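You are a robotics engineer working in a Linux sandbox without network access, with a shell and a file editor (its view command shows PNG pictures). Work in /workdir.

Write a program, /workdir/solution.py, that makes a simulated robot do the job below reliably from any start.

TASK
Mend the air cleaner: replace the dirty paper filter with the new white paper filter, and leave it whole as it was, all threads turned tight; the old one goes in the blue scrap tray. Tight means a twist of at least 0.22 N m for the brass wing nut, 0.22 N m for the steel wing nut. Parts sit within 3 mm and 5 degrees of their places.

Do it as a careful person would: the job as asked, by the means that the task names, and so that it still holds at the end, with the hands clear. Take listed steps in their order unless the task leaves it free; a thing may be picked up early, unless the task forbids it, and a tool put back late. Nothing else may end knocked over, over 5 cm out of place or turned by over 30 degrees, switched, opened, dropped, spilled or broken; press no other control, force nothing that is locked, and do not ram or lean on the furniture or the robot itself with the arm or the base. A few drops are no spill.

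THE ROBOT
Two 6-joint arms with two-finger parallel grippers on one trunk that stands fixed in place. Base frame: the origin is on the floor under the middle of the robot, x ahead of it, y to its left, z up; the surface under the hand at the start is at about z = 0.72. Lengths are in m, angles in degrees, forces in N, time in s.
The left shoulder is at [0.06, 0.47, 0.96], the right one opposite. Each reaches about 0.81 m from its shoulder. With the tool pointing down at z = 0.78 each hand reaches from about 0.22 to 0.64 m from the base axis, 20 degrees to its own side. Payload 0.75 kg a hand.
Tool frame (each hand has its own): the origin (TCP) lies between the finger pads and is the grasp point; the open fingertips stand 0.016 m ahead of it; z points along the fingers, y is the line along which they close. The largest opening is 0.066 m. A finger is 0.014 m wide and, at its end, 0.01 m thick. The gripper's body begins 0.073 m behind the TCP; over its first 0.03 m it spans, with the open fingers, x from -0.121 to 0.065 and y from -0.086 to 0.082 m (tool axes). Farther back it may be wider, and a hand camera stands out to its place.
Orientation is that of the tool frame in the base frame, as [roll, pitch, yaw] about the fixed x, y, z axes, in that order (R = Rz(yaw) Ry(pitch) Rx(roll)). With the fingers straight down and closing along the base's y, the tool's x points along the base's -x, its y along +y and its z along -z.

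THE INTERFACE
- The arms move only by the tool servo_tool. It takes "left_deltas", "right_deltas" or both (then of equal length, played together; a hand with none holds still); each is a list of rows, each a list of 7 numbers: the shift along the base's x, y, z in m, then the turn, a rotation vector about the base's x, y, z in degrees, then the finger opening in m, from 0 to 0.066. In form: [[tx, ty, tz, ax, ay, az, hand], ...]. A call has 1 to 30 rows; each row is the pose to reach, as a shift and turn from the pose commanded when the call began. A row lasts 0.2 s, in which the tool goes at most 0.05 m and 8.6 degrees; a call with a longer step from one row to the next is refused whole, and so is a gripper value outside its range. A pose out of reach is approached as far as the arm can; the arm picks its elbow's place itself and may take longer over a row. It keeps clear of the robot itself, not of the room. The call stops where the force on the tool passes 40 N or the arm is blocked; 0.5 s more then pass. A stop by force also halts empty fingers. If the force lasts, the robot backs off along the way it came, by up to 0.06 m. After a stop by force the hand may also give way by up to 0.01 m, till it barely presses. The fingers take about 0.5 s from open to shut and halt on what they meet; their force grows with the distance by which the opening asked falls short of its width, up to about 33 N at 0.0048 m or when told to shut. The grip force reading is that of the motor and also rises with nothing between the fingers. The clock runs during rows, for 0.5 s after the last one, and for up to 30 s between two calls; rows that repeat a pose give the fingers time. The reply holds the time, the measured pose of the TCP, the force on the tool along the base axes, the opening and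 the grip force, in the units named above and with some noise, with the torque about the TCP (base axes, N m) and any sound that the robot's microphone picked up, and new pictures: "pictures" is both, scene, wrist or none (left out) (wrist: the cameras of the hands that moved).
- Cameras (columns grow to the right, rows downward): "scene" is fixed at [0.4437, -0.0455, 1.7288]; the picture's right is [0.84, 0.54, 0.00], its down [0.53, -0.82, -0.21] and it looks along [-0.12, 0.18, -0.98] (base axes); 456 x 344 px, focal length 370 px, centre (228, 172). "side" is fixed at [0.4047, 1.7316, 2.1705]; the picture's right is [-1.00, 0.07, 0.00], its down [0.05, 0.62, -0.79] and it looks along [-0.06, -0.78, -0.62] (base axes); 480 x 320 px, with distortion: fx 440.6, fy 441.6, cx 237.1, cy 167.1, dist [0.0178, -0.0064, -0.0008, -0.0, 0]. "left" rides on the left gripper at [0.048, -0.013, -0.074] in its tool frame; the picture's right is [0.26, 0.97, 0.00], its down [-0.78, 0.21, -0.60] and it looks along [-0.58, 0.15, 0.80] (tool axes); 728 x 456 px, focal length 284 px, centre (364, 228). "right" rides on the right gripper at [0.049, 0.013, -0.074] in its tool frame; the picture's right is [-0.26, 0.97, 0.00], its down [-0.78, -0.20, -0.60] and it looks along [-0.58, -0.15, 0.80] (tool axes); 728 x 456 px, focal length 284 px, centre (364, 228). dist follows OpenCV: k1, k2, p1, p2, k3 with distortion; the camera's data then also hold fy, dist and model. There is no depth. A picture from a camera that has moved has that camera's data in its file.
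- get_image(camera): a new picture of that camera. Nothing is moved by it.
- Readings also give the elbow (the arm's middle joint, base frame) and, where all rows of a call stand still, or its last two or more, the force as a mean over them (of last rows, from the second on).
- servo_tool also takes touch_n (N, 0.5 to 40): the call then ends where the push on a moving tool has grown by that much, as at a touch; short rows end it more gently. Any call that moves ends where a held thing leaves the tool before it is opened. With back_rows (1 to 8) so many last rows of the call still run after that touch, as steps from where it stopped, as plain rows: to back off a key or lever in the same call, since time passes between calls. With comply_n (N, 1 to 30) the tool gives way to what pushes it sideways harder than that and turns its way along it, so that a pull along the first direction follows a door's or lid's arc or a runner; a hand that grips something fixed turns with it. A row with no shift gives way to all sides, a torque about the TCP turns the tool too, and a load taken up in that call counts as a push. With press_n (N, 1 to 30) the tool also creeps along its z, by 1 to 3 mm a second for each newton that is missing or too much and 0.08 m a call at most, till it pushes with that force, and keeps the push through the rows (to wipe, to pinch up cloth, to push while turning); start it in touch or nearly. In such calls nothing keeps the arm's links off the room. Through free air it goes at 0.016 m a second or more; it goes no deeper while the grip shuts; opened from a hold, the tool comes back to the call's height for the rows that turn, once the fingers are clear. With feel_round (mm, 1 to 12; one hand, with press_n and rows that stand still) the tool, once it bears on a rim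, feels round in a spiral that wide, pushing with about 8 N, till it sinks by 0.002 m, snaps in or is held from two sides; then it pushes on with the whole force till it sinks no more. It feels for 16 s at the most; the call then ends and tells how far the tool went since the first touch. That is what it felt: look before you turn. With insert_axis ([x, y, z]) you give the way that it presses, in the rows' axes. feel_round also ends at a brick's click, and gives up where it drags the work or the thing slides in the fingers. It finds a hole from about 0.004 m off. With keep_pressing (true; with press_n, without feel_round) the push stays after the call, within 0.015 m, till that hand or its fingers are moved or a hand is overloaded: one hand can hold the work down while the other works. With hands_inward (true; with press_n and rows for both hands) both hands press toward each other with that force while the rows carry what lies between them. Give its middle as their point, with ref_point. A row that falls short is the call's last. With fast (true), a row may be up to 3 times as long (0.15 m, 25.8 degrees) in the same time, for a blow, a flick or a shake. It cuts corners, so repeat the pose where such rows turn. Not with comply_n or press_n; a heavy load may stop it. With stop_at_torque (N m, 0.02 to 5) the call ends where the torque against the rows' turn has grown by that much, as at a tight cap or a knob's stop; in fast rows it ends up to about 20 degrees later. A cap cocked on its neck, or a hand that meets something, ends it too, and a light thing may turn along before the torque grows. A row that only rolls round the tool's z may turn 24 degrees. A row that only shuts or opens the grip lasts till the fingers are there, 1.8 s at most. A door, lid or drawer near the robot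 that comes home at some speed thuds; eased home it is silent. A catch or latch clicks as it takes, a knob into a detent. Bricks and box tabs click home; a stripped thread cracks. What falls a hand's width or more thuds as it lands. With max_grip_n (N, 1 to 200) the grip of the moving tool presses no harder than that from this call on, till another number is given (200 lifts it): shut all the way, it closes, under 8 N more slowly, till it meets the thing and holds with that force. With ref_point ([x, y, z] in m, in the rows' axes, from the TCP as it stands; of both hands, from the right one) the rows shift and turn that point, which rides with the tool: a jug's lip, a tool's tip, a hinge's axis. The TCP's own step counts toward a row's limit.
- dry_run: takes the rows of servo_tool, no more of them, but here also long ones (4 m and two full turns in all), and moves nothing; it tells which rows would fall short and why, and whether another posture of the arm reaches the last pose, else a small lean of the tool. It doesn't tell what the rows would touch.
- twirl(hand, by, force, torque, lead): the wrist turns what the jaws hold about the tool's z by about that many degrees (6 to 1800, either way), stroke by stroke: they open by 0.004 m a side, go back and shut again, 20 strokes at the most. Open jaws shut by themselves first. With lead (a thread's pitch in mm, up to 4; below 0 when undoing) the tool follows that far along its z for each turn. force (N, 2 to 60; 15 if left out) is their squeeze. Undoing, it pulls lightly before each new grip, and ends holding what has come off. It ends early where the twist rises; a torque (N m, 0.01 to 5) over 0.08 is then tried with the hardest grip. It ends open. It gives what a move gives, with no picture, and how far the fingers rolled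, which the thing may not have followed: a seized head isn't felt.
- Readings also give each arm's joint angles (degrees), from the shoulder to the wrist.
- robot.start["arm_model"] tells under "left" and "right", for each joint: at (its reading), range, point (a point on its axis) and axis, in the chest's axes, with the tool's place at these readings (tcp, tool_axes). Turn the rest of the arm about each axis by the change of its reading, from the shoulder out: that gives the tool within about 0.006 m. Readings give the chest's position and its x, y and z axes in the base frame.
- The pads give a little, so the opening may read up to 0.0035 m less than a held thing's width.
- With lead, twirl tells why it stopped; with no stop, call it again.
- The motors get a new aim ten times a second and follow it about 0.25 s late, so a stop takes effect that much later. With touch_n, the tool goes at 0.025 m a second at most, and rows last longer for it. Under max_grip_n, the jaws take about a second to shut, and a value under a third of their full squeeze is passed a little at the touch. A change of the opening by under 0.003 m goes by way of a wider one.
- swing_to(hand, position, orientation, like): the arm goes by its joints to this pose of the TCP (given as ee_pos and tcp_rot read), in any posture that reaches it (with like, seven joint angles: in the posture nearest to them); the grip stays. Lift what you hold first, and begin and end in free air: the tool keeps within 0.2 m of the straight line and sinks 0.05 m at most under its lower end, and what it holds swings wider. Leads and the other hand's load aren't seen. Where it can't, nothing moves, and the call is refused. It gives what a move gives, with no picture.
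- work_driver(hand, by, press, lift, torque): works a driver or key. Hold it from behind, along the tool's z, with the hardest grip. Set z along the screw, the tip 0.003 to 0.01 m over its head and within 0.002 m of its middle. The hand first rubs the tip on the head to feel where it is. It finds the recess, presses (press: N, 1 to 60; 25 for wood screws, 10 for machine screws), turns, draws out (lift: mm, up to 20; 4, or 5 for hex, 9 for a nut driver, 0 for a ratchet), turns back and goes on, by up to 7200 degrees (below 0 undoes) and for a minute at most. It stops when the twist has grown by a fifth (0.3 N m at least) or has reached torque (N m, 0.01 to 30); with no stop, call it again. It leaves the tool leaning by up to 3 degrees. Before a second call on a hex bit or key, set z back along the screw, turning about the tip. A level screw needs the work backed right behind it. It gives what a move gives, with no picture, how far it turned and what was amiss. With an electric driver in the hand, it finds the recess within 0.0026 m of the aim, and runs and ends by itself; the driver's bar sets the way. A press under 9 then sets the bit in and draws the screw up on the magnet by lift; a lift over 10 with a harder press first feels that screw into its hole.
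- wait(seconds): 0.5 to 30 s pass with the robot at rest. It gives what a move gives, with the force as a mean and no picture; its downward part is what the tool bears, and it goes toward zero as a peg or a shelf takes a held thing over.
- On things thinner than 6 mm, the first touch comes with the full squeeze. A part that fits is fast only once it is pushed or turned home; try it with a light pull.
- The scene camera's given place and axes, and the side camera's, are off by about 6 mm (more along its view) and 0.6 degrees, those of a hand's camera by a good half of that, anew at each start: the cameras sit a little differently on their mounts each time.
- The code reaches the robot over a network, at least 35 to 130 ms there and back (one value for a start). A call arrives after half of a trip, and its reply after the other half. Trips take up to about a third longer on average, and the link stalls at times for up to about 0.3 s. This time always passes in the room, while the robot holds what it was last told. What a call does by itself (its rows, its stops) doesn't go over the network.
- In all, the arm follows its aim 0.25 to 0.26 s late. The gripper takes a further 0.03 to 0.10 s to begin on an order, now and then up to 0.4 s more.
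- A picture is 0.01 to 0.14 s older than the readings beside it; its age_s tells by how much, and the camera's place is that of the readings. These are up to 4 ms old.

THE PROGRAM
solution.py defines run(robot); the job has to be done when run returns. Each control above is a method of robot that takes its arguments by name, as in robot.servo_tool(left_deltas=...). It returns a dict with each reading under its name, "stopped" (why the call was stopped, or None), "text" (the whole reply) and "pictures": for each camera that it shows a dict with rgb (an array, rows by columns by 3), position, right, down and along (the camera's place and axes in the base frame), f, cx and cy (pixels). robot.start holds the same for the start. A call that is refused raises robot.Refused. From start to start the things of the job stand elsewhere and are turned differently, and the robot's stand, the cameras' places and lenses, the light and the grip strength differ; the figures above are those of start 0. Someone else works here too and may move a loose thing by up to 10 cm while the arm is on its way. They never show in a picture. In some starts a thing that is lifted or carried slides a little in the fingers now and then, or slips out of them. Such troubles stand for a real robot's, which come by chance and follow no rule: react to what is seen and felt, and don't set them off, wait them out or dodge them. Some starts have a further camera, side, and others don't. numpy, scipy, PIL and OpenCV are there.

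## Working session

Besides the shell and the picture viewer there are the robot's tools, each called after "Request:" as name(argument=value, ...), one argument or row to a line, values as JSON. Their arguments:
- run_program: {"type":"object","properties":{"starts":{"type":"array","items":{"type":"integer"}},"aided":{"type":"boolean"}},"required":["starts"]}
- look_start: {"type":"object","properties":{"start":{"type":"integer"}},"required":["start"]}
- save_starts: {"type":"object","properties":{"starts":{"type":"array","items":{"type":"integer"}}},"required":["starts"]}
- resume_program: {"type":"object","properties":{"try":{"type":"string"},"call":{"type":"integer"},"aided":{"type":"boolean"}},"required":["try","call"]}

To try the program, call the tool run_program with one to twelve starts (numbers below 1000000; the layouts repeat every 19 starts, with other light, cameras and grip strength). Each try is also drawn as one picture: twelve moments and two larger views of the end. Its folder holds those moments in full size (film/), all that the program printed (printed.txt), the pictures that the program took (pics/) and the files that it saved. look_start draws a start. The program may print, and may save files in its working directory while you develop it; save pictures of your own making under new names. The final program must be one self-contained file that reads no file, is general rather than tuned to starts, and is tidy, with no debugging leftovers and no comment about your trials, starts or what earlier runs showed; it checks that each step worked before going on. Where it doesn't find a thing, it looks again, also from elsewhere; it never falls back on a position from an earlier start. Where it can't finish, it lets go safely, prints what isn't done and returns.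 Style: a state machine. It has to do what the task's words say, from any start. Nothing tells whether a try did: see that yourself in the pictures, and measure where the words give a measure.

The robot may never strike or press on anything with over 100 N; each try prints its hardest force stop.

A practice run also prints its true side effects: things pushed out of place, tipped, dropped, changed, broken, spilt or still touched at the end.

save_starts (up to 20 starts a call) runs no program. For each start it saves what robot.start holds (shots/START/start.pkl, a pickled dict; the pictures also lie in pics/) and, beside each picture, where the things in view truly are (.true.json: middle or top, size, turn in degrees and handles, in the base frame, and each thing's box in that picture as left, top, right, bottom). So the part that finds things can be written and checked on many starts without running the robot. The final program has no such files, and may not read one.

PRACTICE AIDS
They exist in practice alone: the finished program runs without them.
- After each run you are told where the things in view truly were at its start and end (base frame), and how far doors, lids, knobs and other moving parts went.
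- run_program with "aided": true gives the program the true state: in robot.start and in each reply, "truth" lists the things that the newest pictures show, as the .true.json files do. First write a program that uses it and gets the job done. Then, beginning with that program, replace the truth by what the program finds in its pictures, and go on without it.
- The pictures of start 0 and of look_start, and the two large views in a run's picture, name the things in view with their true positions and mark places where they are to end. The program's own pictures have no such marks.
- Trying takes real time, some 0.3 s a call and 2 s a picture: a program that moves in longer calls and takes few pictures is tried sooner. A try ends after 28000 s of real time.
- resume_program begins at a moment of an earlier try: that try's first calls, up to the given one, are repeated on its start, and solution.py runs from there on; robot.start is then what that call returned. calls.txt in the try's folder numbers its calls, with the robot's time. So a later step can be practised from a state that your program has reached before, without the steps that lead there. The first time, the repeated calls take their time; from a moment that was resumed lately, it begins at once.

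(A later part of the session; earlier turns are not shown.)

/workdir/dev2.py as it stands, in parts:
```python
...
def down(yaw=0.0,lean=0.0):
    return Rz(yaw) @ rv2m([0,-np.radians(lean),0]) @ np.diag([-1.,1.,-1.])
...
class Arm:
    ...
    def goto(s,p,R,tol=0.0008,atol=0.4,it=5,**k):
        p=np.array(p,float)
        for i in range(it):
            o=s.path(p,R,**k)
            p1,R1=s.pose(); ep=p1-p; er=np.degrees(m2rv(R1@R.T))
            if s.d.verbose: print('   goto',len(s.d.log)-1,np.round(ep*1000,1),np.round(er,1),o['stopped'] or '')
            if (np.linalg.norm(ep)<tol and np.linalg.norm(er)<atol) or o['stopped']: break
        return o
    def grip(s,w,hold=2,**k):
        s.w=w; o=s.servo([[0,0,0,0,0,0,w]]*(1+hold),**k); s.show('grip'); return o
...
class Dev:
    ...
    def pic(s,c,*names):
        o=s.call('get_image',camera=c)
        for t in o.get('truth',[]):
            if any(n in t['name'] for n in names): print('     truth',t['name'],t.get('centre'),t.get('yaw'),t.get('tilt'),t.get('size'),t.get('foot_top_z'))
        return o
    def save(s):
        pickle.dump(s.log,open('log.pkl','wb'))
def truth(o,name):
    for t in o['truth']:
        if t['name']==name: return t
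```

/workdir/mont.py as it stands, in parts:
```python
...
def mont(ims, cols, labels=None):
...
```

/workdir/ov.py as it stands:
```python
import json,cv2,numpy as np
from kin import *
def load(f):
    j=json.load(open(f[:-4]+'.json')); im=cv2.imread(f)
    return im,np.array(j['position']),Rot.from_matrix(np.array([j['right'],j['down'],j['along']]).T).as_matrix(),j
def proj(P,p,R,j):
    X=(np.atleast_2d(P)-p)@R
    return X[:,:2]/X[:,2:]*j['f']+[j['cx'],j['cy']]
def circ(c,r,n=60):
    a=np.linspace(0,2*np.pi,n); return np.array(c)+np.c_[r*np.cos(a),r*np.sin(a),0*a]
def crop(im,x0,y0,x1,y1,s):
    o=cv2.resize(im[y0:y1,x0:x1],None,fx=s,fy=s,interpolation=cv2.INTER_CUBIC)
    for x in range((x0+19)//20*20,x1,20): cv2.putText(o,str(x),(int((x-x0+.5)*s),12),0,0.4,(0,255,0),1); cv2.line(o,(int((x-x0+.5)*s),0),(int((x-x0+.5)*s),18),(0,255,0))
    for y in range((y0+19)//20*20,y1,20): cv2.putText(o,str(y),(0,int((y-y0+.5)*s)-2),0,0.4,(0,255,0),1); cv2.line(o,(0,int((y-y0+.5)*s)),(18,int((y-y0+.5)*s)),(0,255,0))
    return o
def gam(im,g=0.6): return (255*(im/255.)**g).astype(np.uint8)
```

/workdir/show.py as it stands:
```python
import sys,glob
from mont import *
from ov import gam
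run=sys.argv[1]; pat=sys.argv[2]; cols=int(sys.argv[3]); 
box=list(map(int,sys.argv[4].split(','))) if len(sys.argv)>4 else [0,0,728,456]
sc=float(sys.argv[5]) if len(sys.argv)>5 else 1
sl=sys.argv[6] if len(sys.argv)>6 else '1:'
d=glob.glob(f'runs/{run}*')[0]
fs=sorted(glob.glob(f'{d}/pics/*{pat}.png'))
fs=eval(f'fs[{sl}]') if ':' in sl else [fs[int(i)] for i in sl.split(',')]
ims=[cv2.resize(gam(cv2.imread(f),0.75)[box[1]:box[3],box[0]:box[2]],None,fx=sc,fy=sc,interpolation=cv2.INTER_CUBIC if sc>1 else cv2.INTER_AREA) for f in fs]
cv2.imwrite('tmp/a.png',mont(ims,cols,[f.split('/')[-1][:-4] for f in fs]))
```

Request:
run_program(
  starts=[4],
  aided=true,
)

```text
start 4: the program ran to its end; ended at 301 s after 27 calls; force stops 0; side effects: none; picture: runs/006_start4/film.png
truly, at the start (base frame, m): white paper filter middle [0.35, 0.269, 0.75], turned -111.0 degrees; air cleaner cover middle [0.355, 0.05, 0.837], turned -90.0 degrees; steel wing nut middle [0.355, 0.05, 0.897], turned -90.0 degrees; scrap top [0.35, -0.15, 0.724], turned -90.0 degrees; air cleaner base middle [0.355, 0.05, 0.81], turned -90.0 degrees; blue scrap tray middle [0.35, -0.15, 0.735], turned -90.0 degrees
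truly, at the end (base frame, m): white paper filter middle [0.35, 0.269, 0.75], turned -111.0 degrees; air cleaner cover middle [0.355, 0.049, 0.837], turned -71.0 degrees; steel wing nut middle [0.355, 0.05, 0.897], turned 11.0 degrees; scrap top [0.35, -0.15, 0.724], turned -90.0 degrees; air cleaner base middle [0.355, 0.05, 0.81], turned -90.0 degrees; blue scrap tray middle [0.35, -0.15, 0.735], turned -90.0 degrees; microfibre cloth middle [0.39, -0.471, 0.723]; torch middle [0.595, -0.28, 0.742], turned -90.0 degrees
.6] [ 0.3  0.2 -0.1] 
   goto 3 [-0.1 -1.4  0. ] [-0.   0.  -0.1] 
   goto 4 [ 0.2 -1.1  0.5] [ 0.1 -0.1  0.2] 
   goto 5 [-0.3 -0.1 -2.3] [0.2 0.  0.2] 
   goto 6 [ 2.  -0.3  1.4] [-0.2  0.  -0.2] 
     truth steel wing nut [0.355, 0.05, 0.897] -90.0 0 [0.037, 0.015, 0.018] [0.888, 0.906]
   goto 8 [-0.9  1.8 -0.9] [ 0.1 -0.  -0.1] 
   goto 9 [-0.4  0.3 -1.4] [ 0.3  0.1 -0.1] 
   goto 10 [-0.4 -0.8 -2.4] [-0.1 -0.   0.2] 
   goto 11 [-0.4 -0.5  1.5] [ 0.2  0.2 -0.2] 
   goto 12 [ 0.9 -1.1  1. ] [-0.2 -0.1 -0. ] 
     truth steel wing nut [0.355, 0.05, 0.897] -90.0 0 [0.037, 0.015, 0.018] [0.888, 0.906]
14 grip [0.3593, 0.0551, 0.9073] [179.5, 0.1, -179.3] F [1.4, 2.6, 0.7] M [-0.26, -0.01, 0.08] w 0.0365 18.4 j7 55.1  
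     truth steel wing nut [0.355, 0.05, 0.897] -90.0 0 [0.037, 0.015, 0.018] [0.888, 0.906]
16 twirl t=25.6 [0.3552, 0.0521, 0.908] [-179.9, 0.0, -89.9] F [6.8, -7.4, -0.9] M [0.27, 0.09, -0.03] w 0.0555 0.1 j7 144.8  fingers rolled: -90.0 | strokes: 2
     truth steel wing nut [0.355, 0.05, 0.897] -2.0 0 [0.037, 0.015, 0.018] [0.888, 0.906]
18 twirl t=52.5 [0.3585, 0.0555, 0.8964] [178.9, -0.8, -58.2] F [3.2, -7.8, 4.2] M [0.34, -0.04, -0.02] w 0.0374 18.1 j7 175.2 the arm has no room for the strokes fingers rolled: -3.0 | strokes: 3 | stopped: the arm has no room for the strokes
     truth steel wing nut [0.355, 0.05, 0.897] -1.0 0 [0.037, 0.015, 0.018] [0.888, 0.906]
20 twirl t=116.1 [0.3608, 0.0546, 0.8911] [178.4, -0.4, -57.7] F [2.1, -3.4, 1.6] M [0.13, 0.2, -0.02] w 0.0656 0.1 j7 175.3  fingers rolled: -3.0 | strokes: 3
     truth steel wing nut [0.355, 0.05, 0.897] -1.0 0 [0.037, 0.015, 0.018] [0.888, 0.906]
22 twirl t=144.4 [0.3573, 0.0538, 0.8951] [178.2, -0.4, -78.7] F [1.4, -4.6, 2.6] M [0.36, -0.09, -0.12] w 0.0378 19.4 j7 154.5 the arm has no room for the strokes fingers rolled: -52.0 | strokes: 3 | stopped: the arm has no room for the strokes
     truth steel wing nut [0.355, 0.05, 0.897] 3.0 0 [0.037, 0.015, 0.018] [0.888, 0.906]
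24 twirl t=206.8 [0.3574, 0.0539, 0.8928] [177.4, 1.1, -61.4] F [-4.6, 7.1, -1.9] M [-0.19, -0.09, -0.01] w 0.0658 0.1 j7 171.5  fingers rolled: -63.0 | strokes: 4
     truth steel wing nut [0.355, 0.05, 0.897] 3.0 0 [0.037, 0.015, 0.018] [0.888, 0.906]
26 twirl t=300.8 [0.3574, 0.0561, 0.8939] [176.4, 1.9, -56.9] F [6.5, -7.1, 2.3] M [0.22, 0.14, 0.0] w 0.066 0.0 j7 175.2  fingers rolled: -282.0 | strokes: 6
     truth steel wing nut [0.355, 0.05, 0.897] 11.0 0 [0.037, 0.015, 0.018] [0.888, 0.906]
```

```bash
cd /workdir; python3 show.py 006 left 4 230,60,510,300 1.4 1:5
```

```text
(no output)
```

View /workdir/tmp/a.png

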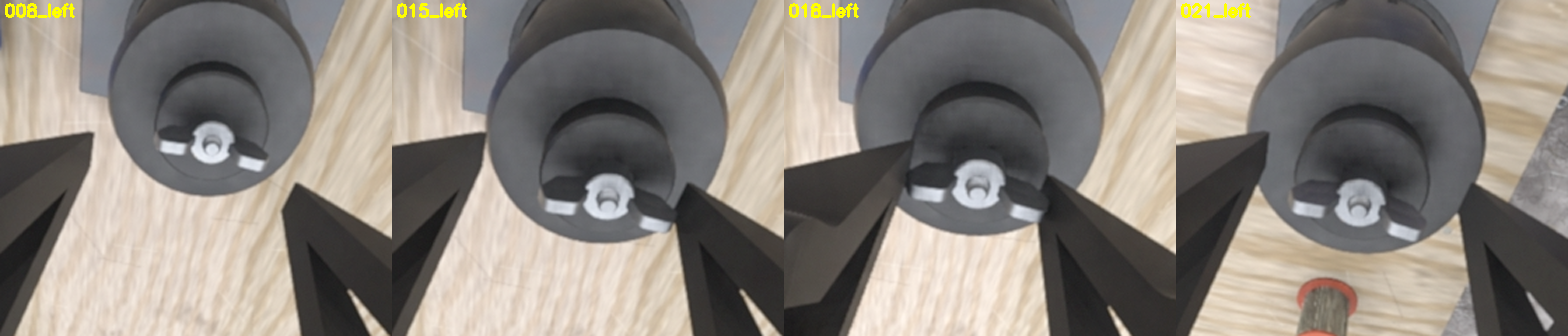

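```bash
cd /workdir; cat dev2.py > solution.py; cat >> solution.py <<'EOF'
def run(robot):
    d=Dev(robot); d.verbose=False
    c=np.array(truth(robot.start,'steel wing nut')['centre'])
    A,B=(d.L,d.R) if c[1]>0 else (d.R,d.L)
    sg=1 if A is d.L else -1
    B.goto([0.38,-sg*0.42,1.0],down(),it=1)
    for w in (0.066,0.04,0.02,0.0):
        B.grip(w); d.pic(B.h)
    az=A.az(c)
    A.goto(c+[0,0,0.04],down(az,20),it=1)
    for yaw in (0,60,120,0,-60,-120):
        A.goto(c+[0,0,0.027],down(az+yaw),it=2); d.pic(A.h)
    u=np.array([np.cos(np.radians(az)),np.sin(np.radians(az)),0])
    A.goto(c+[0,0,0.04],down(az,0),it=1)
    for off,lean in ((-0.05*u+[0,0,0.04],0),(-0.1*u+[0,0,0.04],0),(-0.03*u+[0,0,0.04],25),(-0.06*u+[0,0,0.02],45),(-0.12*u+[0,0,-0.05],45),(-0.15*u+[0,0,-0.1],15)):
        A.goto(c+off,down(az,lean),it=2); d.pic(A.h)
    A.goto(c-0.15*u+[0,0,0.03],down(az,0),it=1)
    A.goto([0.42,sg*0.35,0.95],down(),it=1)
    for w in (0.066,0.04,0.02,0.0):
        A.grip(w); d.pic(A.h)
    d.pic('scene')
    d.save()
EOF
```

```text
(no output)
```

Request:
run_program(
  starts=[4,14,17,9],
  aided=true,
)

```text
start 4: the program ran to its end; ended at 73 s after 58 calls; force stops 0; side effects: none; picture: runs/007_start4/film.png
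truly, at the start (base frame, m): white paper filter middle [0.35, 0.269, 0.75], turned -111.0 degrees; air cleaner cover middle [0.355, 0.05, 0.837], turned -90.0 degrees; steel wing nut middle [0.355, 0.05, 0.897], turned -90.0 degrees; scrap top [0.35, -0.15, 0.724], turned -90.0 degrees; air cleaner base middle [0.355, 0.05, 0.81], turned -90.0 degrees; blue scrap tray middle [0.35, -0.15, 0.735], turned -90.0 degrees
truly, at the end (base frame, m): white paper filter middle [0.35, 0.269, 0.75], turned -111.0 degrees; air cleaner cover middle [0.355, 0.05, 0.837], turned -90.0 degrees; steel wing nut middle [0.355, 0.05, 0.897], turned -90.0 degrees; scrap top [0.35, -0.15, 0.724], turned -90.0 degrees; microfibre cloth middle [0.39, -0.471, 0.723]; torch middle [0.595, -0.28, 0.742], turned -90.0 degrees; air cleaner base middle [0.355, 0.05, 0.81], turned -90.0 degrees; blue scrap tray middle [0.35, -0.15, 0.735], turned -90.0 degrees
2 grip [0.382, -0.4224, 1.0013] [179.6, -0.5, -179.9] F [1.3, 0.6, 4.1] M [-0.01, 0.17, -0.06] w 0.0659 0.0 j7 7.9  
4 grip [0.3817, -0.4225, 0.9997] [179.5, -0.6, -180.0] F [-3.0, -0.2, 0.4] M [-0.02, -0.21, -0.02] w 0.0398 0.0 j7 7.8  
6 grip [0.3817, -0.4228, 0.9996] [179.6, -0.6, -180.0] F [-1.0, -0.6, 2.6] M [0.05, 0.03, 0.01] w 0.0199 0.0 j7 7.8  
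8 grip [0.382, -0.423, 0.9993] [179.5, -0.5, -180.0] F [1.8, 1.1, 3.5] M [-0.1, 0.23, 0.0] w 0.0 26.1 j7 7.8  
50 grip [0.4237, 0.3495, 0.9485] [179.6, -0.2, -180.0] F [-10.1, 2.6, -2.5] M [-0.06, -0.21, -0.03] w 0.0659 0.1 j7 18.6  
52 grip [0.4238, 0.3497, 0.9483] [179.6, -0.3, -179.8] F [-8.7, 2.1, -1.4] M [-0.05, -0.27, -0.05] w 0.04 0.1 j7 18.7  
54 grip [0.4239, 0.3498, 0.9481] [179.7, -0.2, -179.8] F [-2.4, 1.4, 1.6] M [0.13, 0.24, -0.01] w 0.0202 0.1 j7 18.7  
56 grip [0.4239, 0.3498, 0.9479] [179.6, -0.3, -179.8] F [-9.0, 2.8, -2.2] M [-0.07, -0.24, -0.01] w 0.0 26.1 j7 18.7

start 14: the program ran to its end; ended at 78 s after 58 calls; force stops 0; side effects: none; picture: runs/007_start14/film.png
truly, at the start (base frame, m): white paper filter middle [0.472, 0.217, 0.75], turned -150.0 degrees; air cleaner cover middle [0.455, -0.05, 0.837], turned -90.0 degrees; steel wing nut middle [0.455, -0.05, 0.897], turned -90.0 degrees; scrap top [0.45, -0.25, 0.724], turned -90.0 degrees; blue scrap tray middle [0.45, -0.25, 0.735], turned -90.0 degrees; air cleaner base middle [0.455, -0.05, 0.81], turned -90.0 degrees
truly, at the end (base frame, m): white paper filter middle [0.472, 0.217, 0.75], turned -150.0 degrees; air cleaner cover middle [0.455, -0.05, 0.837], turned -90.0 degrees; steel wing nut middle [0.455, -0.05, 0.897], turned -90.0 degrees; scrap top [0.45, -0.25, 0.724], turned -90.0 degrees; blue scrap tray middle [0.45, -0.25, 0.735], turned -90.0 degrees; microfibre cloth middle [0.49, -0.571, 0.723]; torch middle [0.695, -0.38, 0.742], turned -90.0 degrees; air cleaner base middle [0.455, -0.05, 0.81], turned -90.0 degrees
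2 grip [0.3789, 0.4238, 1.0028] [-179.3, -0.5, 180.0] F [-0.6, -0.2, 2.3] M [-0.01, 0.02, -0.05] w 0.0662 0.1 j7 7.5  
4 grip [0.3791, 0.424, 1.002] [-179.3, -0.7, 180.0] F [-4.2, 0.0, -0.3] M [-0.05, -0.22, 0.0] w 0.04 0.1 j7 7.5  
6 grip [0.3791, 0.4244, 1.0018] [-179.5, -0.7, -179.9] F [-0.1, 1.6, 2.7] M [-0.08, 0.08, -0.02] w 0.0201 0.1 j7 7.7  
8 grip [0.379, 0.4241, 1.0017] [-179.2, -0.8, -179.9] F [-2.3, -0.8, 0.8] M [0.06, -0.15, 0.03] w 0.0 25.2 j7 7.5  
50 grip [0.42, -0.3516, 0.9518] [179.7, 0.1, -180.0] F [1.4, 1.7, -5.1] M [0.0, -0.28, 0.06] w 0.0663 0.1 j7 17.9  
52 grip [0.4203, -0.3521, 0.953] [179.9, 0.1, 179.6] F [7.2, 2.9, -1.2] M [-0.03, 0.29, -0.01] w 0.0402 0.1 j7 18.4  
54 grip [0.4205, -0.3522, 0.9533] [179.9, 0.2, 179.6] F [6.1, 2.3, -2.1] M [-0.05, 0.28, -0.02] w 0.02 0.0 j7 18.4  
56 grip [0.42, -0.3518, 0.9541] [179.8, 0.1, 179.6] F [0.1, 0.0, -3.9] M [-0.02, -0.15, -0.02] w 0.0 26.0 j7 18.4

start 17: the program ran to its end; ended at 69 s after 58 calls; force stops 0; side effects: none; picture: runs/007_start17/film.png
truly, at the start (base frame, m): white paper filter middle [0.339, 0.23, 0.75], turned -105.0 degrees; air cleaner cover middle [0.405, 0.0, 0.837], turned -90.0 degrees; steel wing nut middle [0.405, 0.0, 0.897], turned -90.0 degrees; scrap top [0.4, -0.2, 0.724], turned -90.0 degrees; air cleaner base middle [0.405, 0.0, 0.81], turned -90.0 degrees; blue scrap tray middle [0.4, -0.2, 0.735], turned -90.0 degrees
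truly, at the end (base frame, m): white paper filter middle [0.339, 0.23, 0.75], turned -105.0 degrees; air cleaner cover middle [0.405, 0.0, 0.837], turned -90.0 degrees; steel wing nut middle [0.405, 0.0, 0.897], turned -90.0 degrees; scrap top [0.4, -0.2, 0.724], turned -90.0 degrees; blue scrap tray middle [0.4, -0.2, 0.735], turned -90.0 degrees; microfibre cloth middle [0.441, -0.521, 0.723]; torch middle [0.645, -0.33, 0.742], turned -90.0 degrees; air cleaner base middle [0.405, 0.0, 0.81], turned -90.0 degrees
2 grip [0.3812, 0.4215, 1.0035] [-179.6, 0.0, 180.0] F [10.8, -1.3, 2.6] M [0.1, 0.23, 0.03] w 0.066 0.0 j7 8.2  
4 grip [0.3811, 0.4215, 1.0034] [-179.6, 0.0, 180.0] F [7.3, -0.9, 1.3] M [0.1, 0.2, -0.02] w 0.0401 0.0 j7 8.2  
6 grip [0.381, 0.4216, 1.0034] [-179.6, 0.0, 180.0] F [7.9, -1.8, 2.0] M [0.06, 0.21, -0.04] w 0.0201 0.1 j7 8.2  
8 grip [0.3809, 0.4216, 1.0034] [-179.6, 0.0, 180.0] F [8.3, -0.8, 1.5] M [0.1, 0.21, 0.03] w 0.0 25.6 j7 8.2  
50 grip [0.4221, -0.3491, 0.9562] [-179.7, 0.1, 179.9] F [-9.1, -3.1, -2.0] M [0.16, -0.25, 0.0] w 0.0659 0.1 j7 18.8  
52 grip [0.4222, -0.3493, 0.9559] [-179.7, -0.1, 179.8] F [-8.8, -1.4, -2.7] M [0.01, -0.29, 0.04] w 0.0399 0.1 j7 18.8  
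54 grip [0.4226, -0.3494, 0.9561] [-179.6, 0.0, 179.4] F [-6.4, -1.7, -0.7] M [0.1, -0.04, -0.04] w 0.0201 0.0 j7 19.2  
56 grip [0.4233, -0.3494, 0.9559] [-179.7, 0.2, 179.4] F [-0.4, 1.6, 2.3] M [-0.08, 0.28, -0.04] w 0.0 25.6 j7 19.2

start 9: the program ran to its end; ended at 75 s after 58 calls; force stops 0; side effects: none; picture: runs/007_start9/film.png
truly, at the start (base frame, m): white paper filter middle [0.396, 0.347, 0.75], turned 94.0 degrees; air cleaner cover middle [0.405, 0.15, 0.837], turned -90.0 degrees; steel wing nut middle [0.405, 0.15, 0.897], turned -90.0 degrees; scrap top [0.4, -0.05, 0.724], turned -90.0 degrees; blue scrap tray middle [0.4, -0.05, 0.735], turned -90.0 degrees; air cleaner base middle [0.405, 0.15, 0.81], turned -90.0 degrees; torch middle [0.645, -0.18, 0.742], turned -90.0 degrees
truly, at the end (base frame, m): white paper filter middle [0.396, 0.347, 0.75], turned 94.0 degrees; air cleaner cover middle [0.405, 0.15, 0.837], turned -90.0 degrees; steel wing nut middle [0.405, 0.15, 0.897], turned -90.0 degrees; scrap top [0.4, -0.05, 0.724], turned -90.0 degrees; air cleaner base middle [0.405, 0.15, 0.81], turned -90.0 degrees; microfibre cloth middle [0.44, -0.371, 0.723]; nut driver middle [0.69, -0.4, 0.735], turned -92.0 degrees; torch middle [0.645, -0.18, 0.742], turned -90.0 degrees
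2 grip [0.3808, -0.4223, 1.0084] [179.2, 0.1, 179.8] F [9.1, 3.2, 1.1] M [-0.07, 0.25, -0.04] w 0.0661 0.1 j7 8.0  
4 grip [0.3806, -0.4223, 1.0084] [179.2, 0.2, -179.9] F [11.0, 0.9, 3.4] M [-0.06, 0.3, 0.04] w 0.0399 0.0 j7 7.7  
6 grip [0.3805, -0.4223, 1.0083] [179.2, 0.2, -179.9] F [9.5, 1.3, 2.0] M [-0.05, 0.24, 0.06] w 0.0199 0.0 j7 7.7  
8 grip [0.3805, -0.4222, 1.0082] [179.2, 0.2, -179.9] F [7.5, 1.1, 1.4] M [-0.07, 0.27, 0.0] w 0.0 23.7 j7 7.7  
50 grip [0.4201, 0.3509, 0.9473] [179.7, -0.3, -179.8] F [-8.5, 1.7, -1.7] M [-0.11, -0.27, 0.0] w 0.0662 0.1 j7 18.6  
52 grip [0.4204, 0.351, 0.9473] [179.6, -0.3, -179.6] F [-8.8, 2.9, -2.1] M [-0.06, -0.28, -0.07] w 0.0396 0.1 j7 18.8  
54 grip [0.4205, 0.351, 0.9473] [179.6, -0.4, -179.6] F [-8.3, 3.0, -2.2] M [-0.08, -0.25, 0.0] w 0.0198 0.0 j7 18.8  
56 grip [0.4207, 0.3512, 0.9474] [179.6, -0.3, -179.6] F [-5.2, 1.4, -1.8] M [-0.05, -0.25, -0.01] w 0.0 23.4 j7 18.8
```

```bash
cd /workdir; python3 show.py 007_start14 right 4 0,0,728,456 0.62 1:
```

```text
(no output)
```

View /workdir/tmp/a.png

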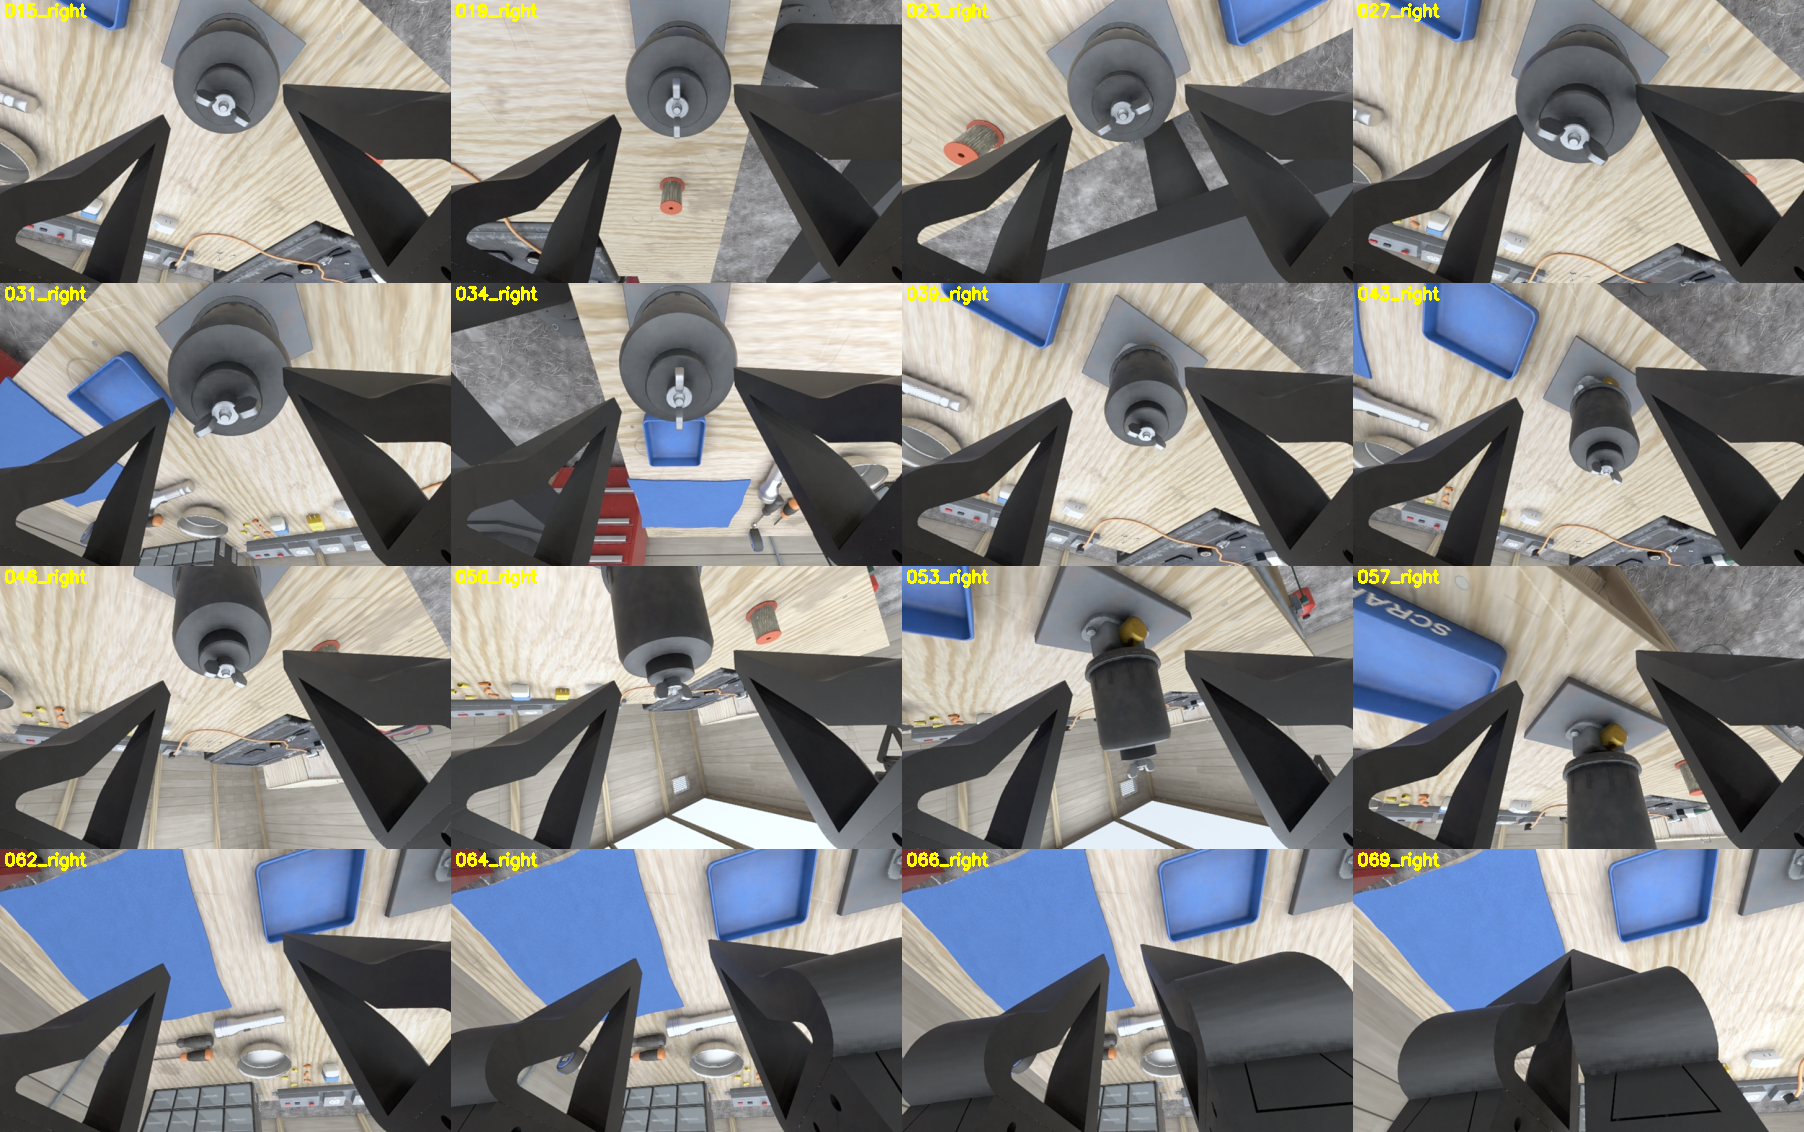

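```bash
cd /workdir; cat > fin.py <<'EOF'
import glob,cv2,numpy as np
from mont import *
from ov import crop,gam
ims=[]
for h,run in (('left','007_start4'),('right','007_start17')):
    fs=sorted(glob.glob(f'runs/{run}/pics/*_{h}.png'))[-4:]
    for f in fs[:3:2]:
        ims.append(crop(gam(cv2.imread(f),0.5),230,110,500,300,3))
cv2.imwrite('tmp/a.png',mont(ims,2))
EOF
python3 fin.py
```

```text
(no output)
```

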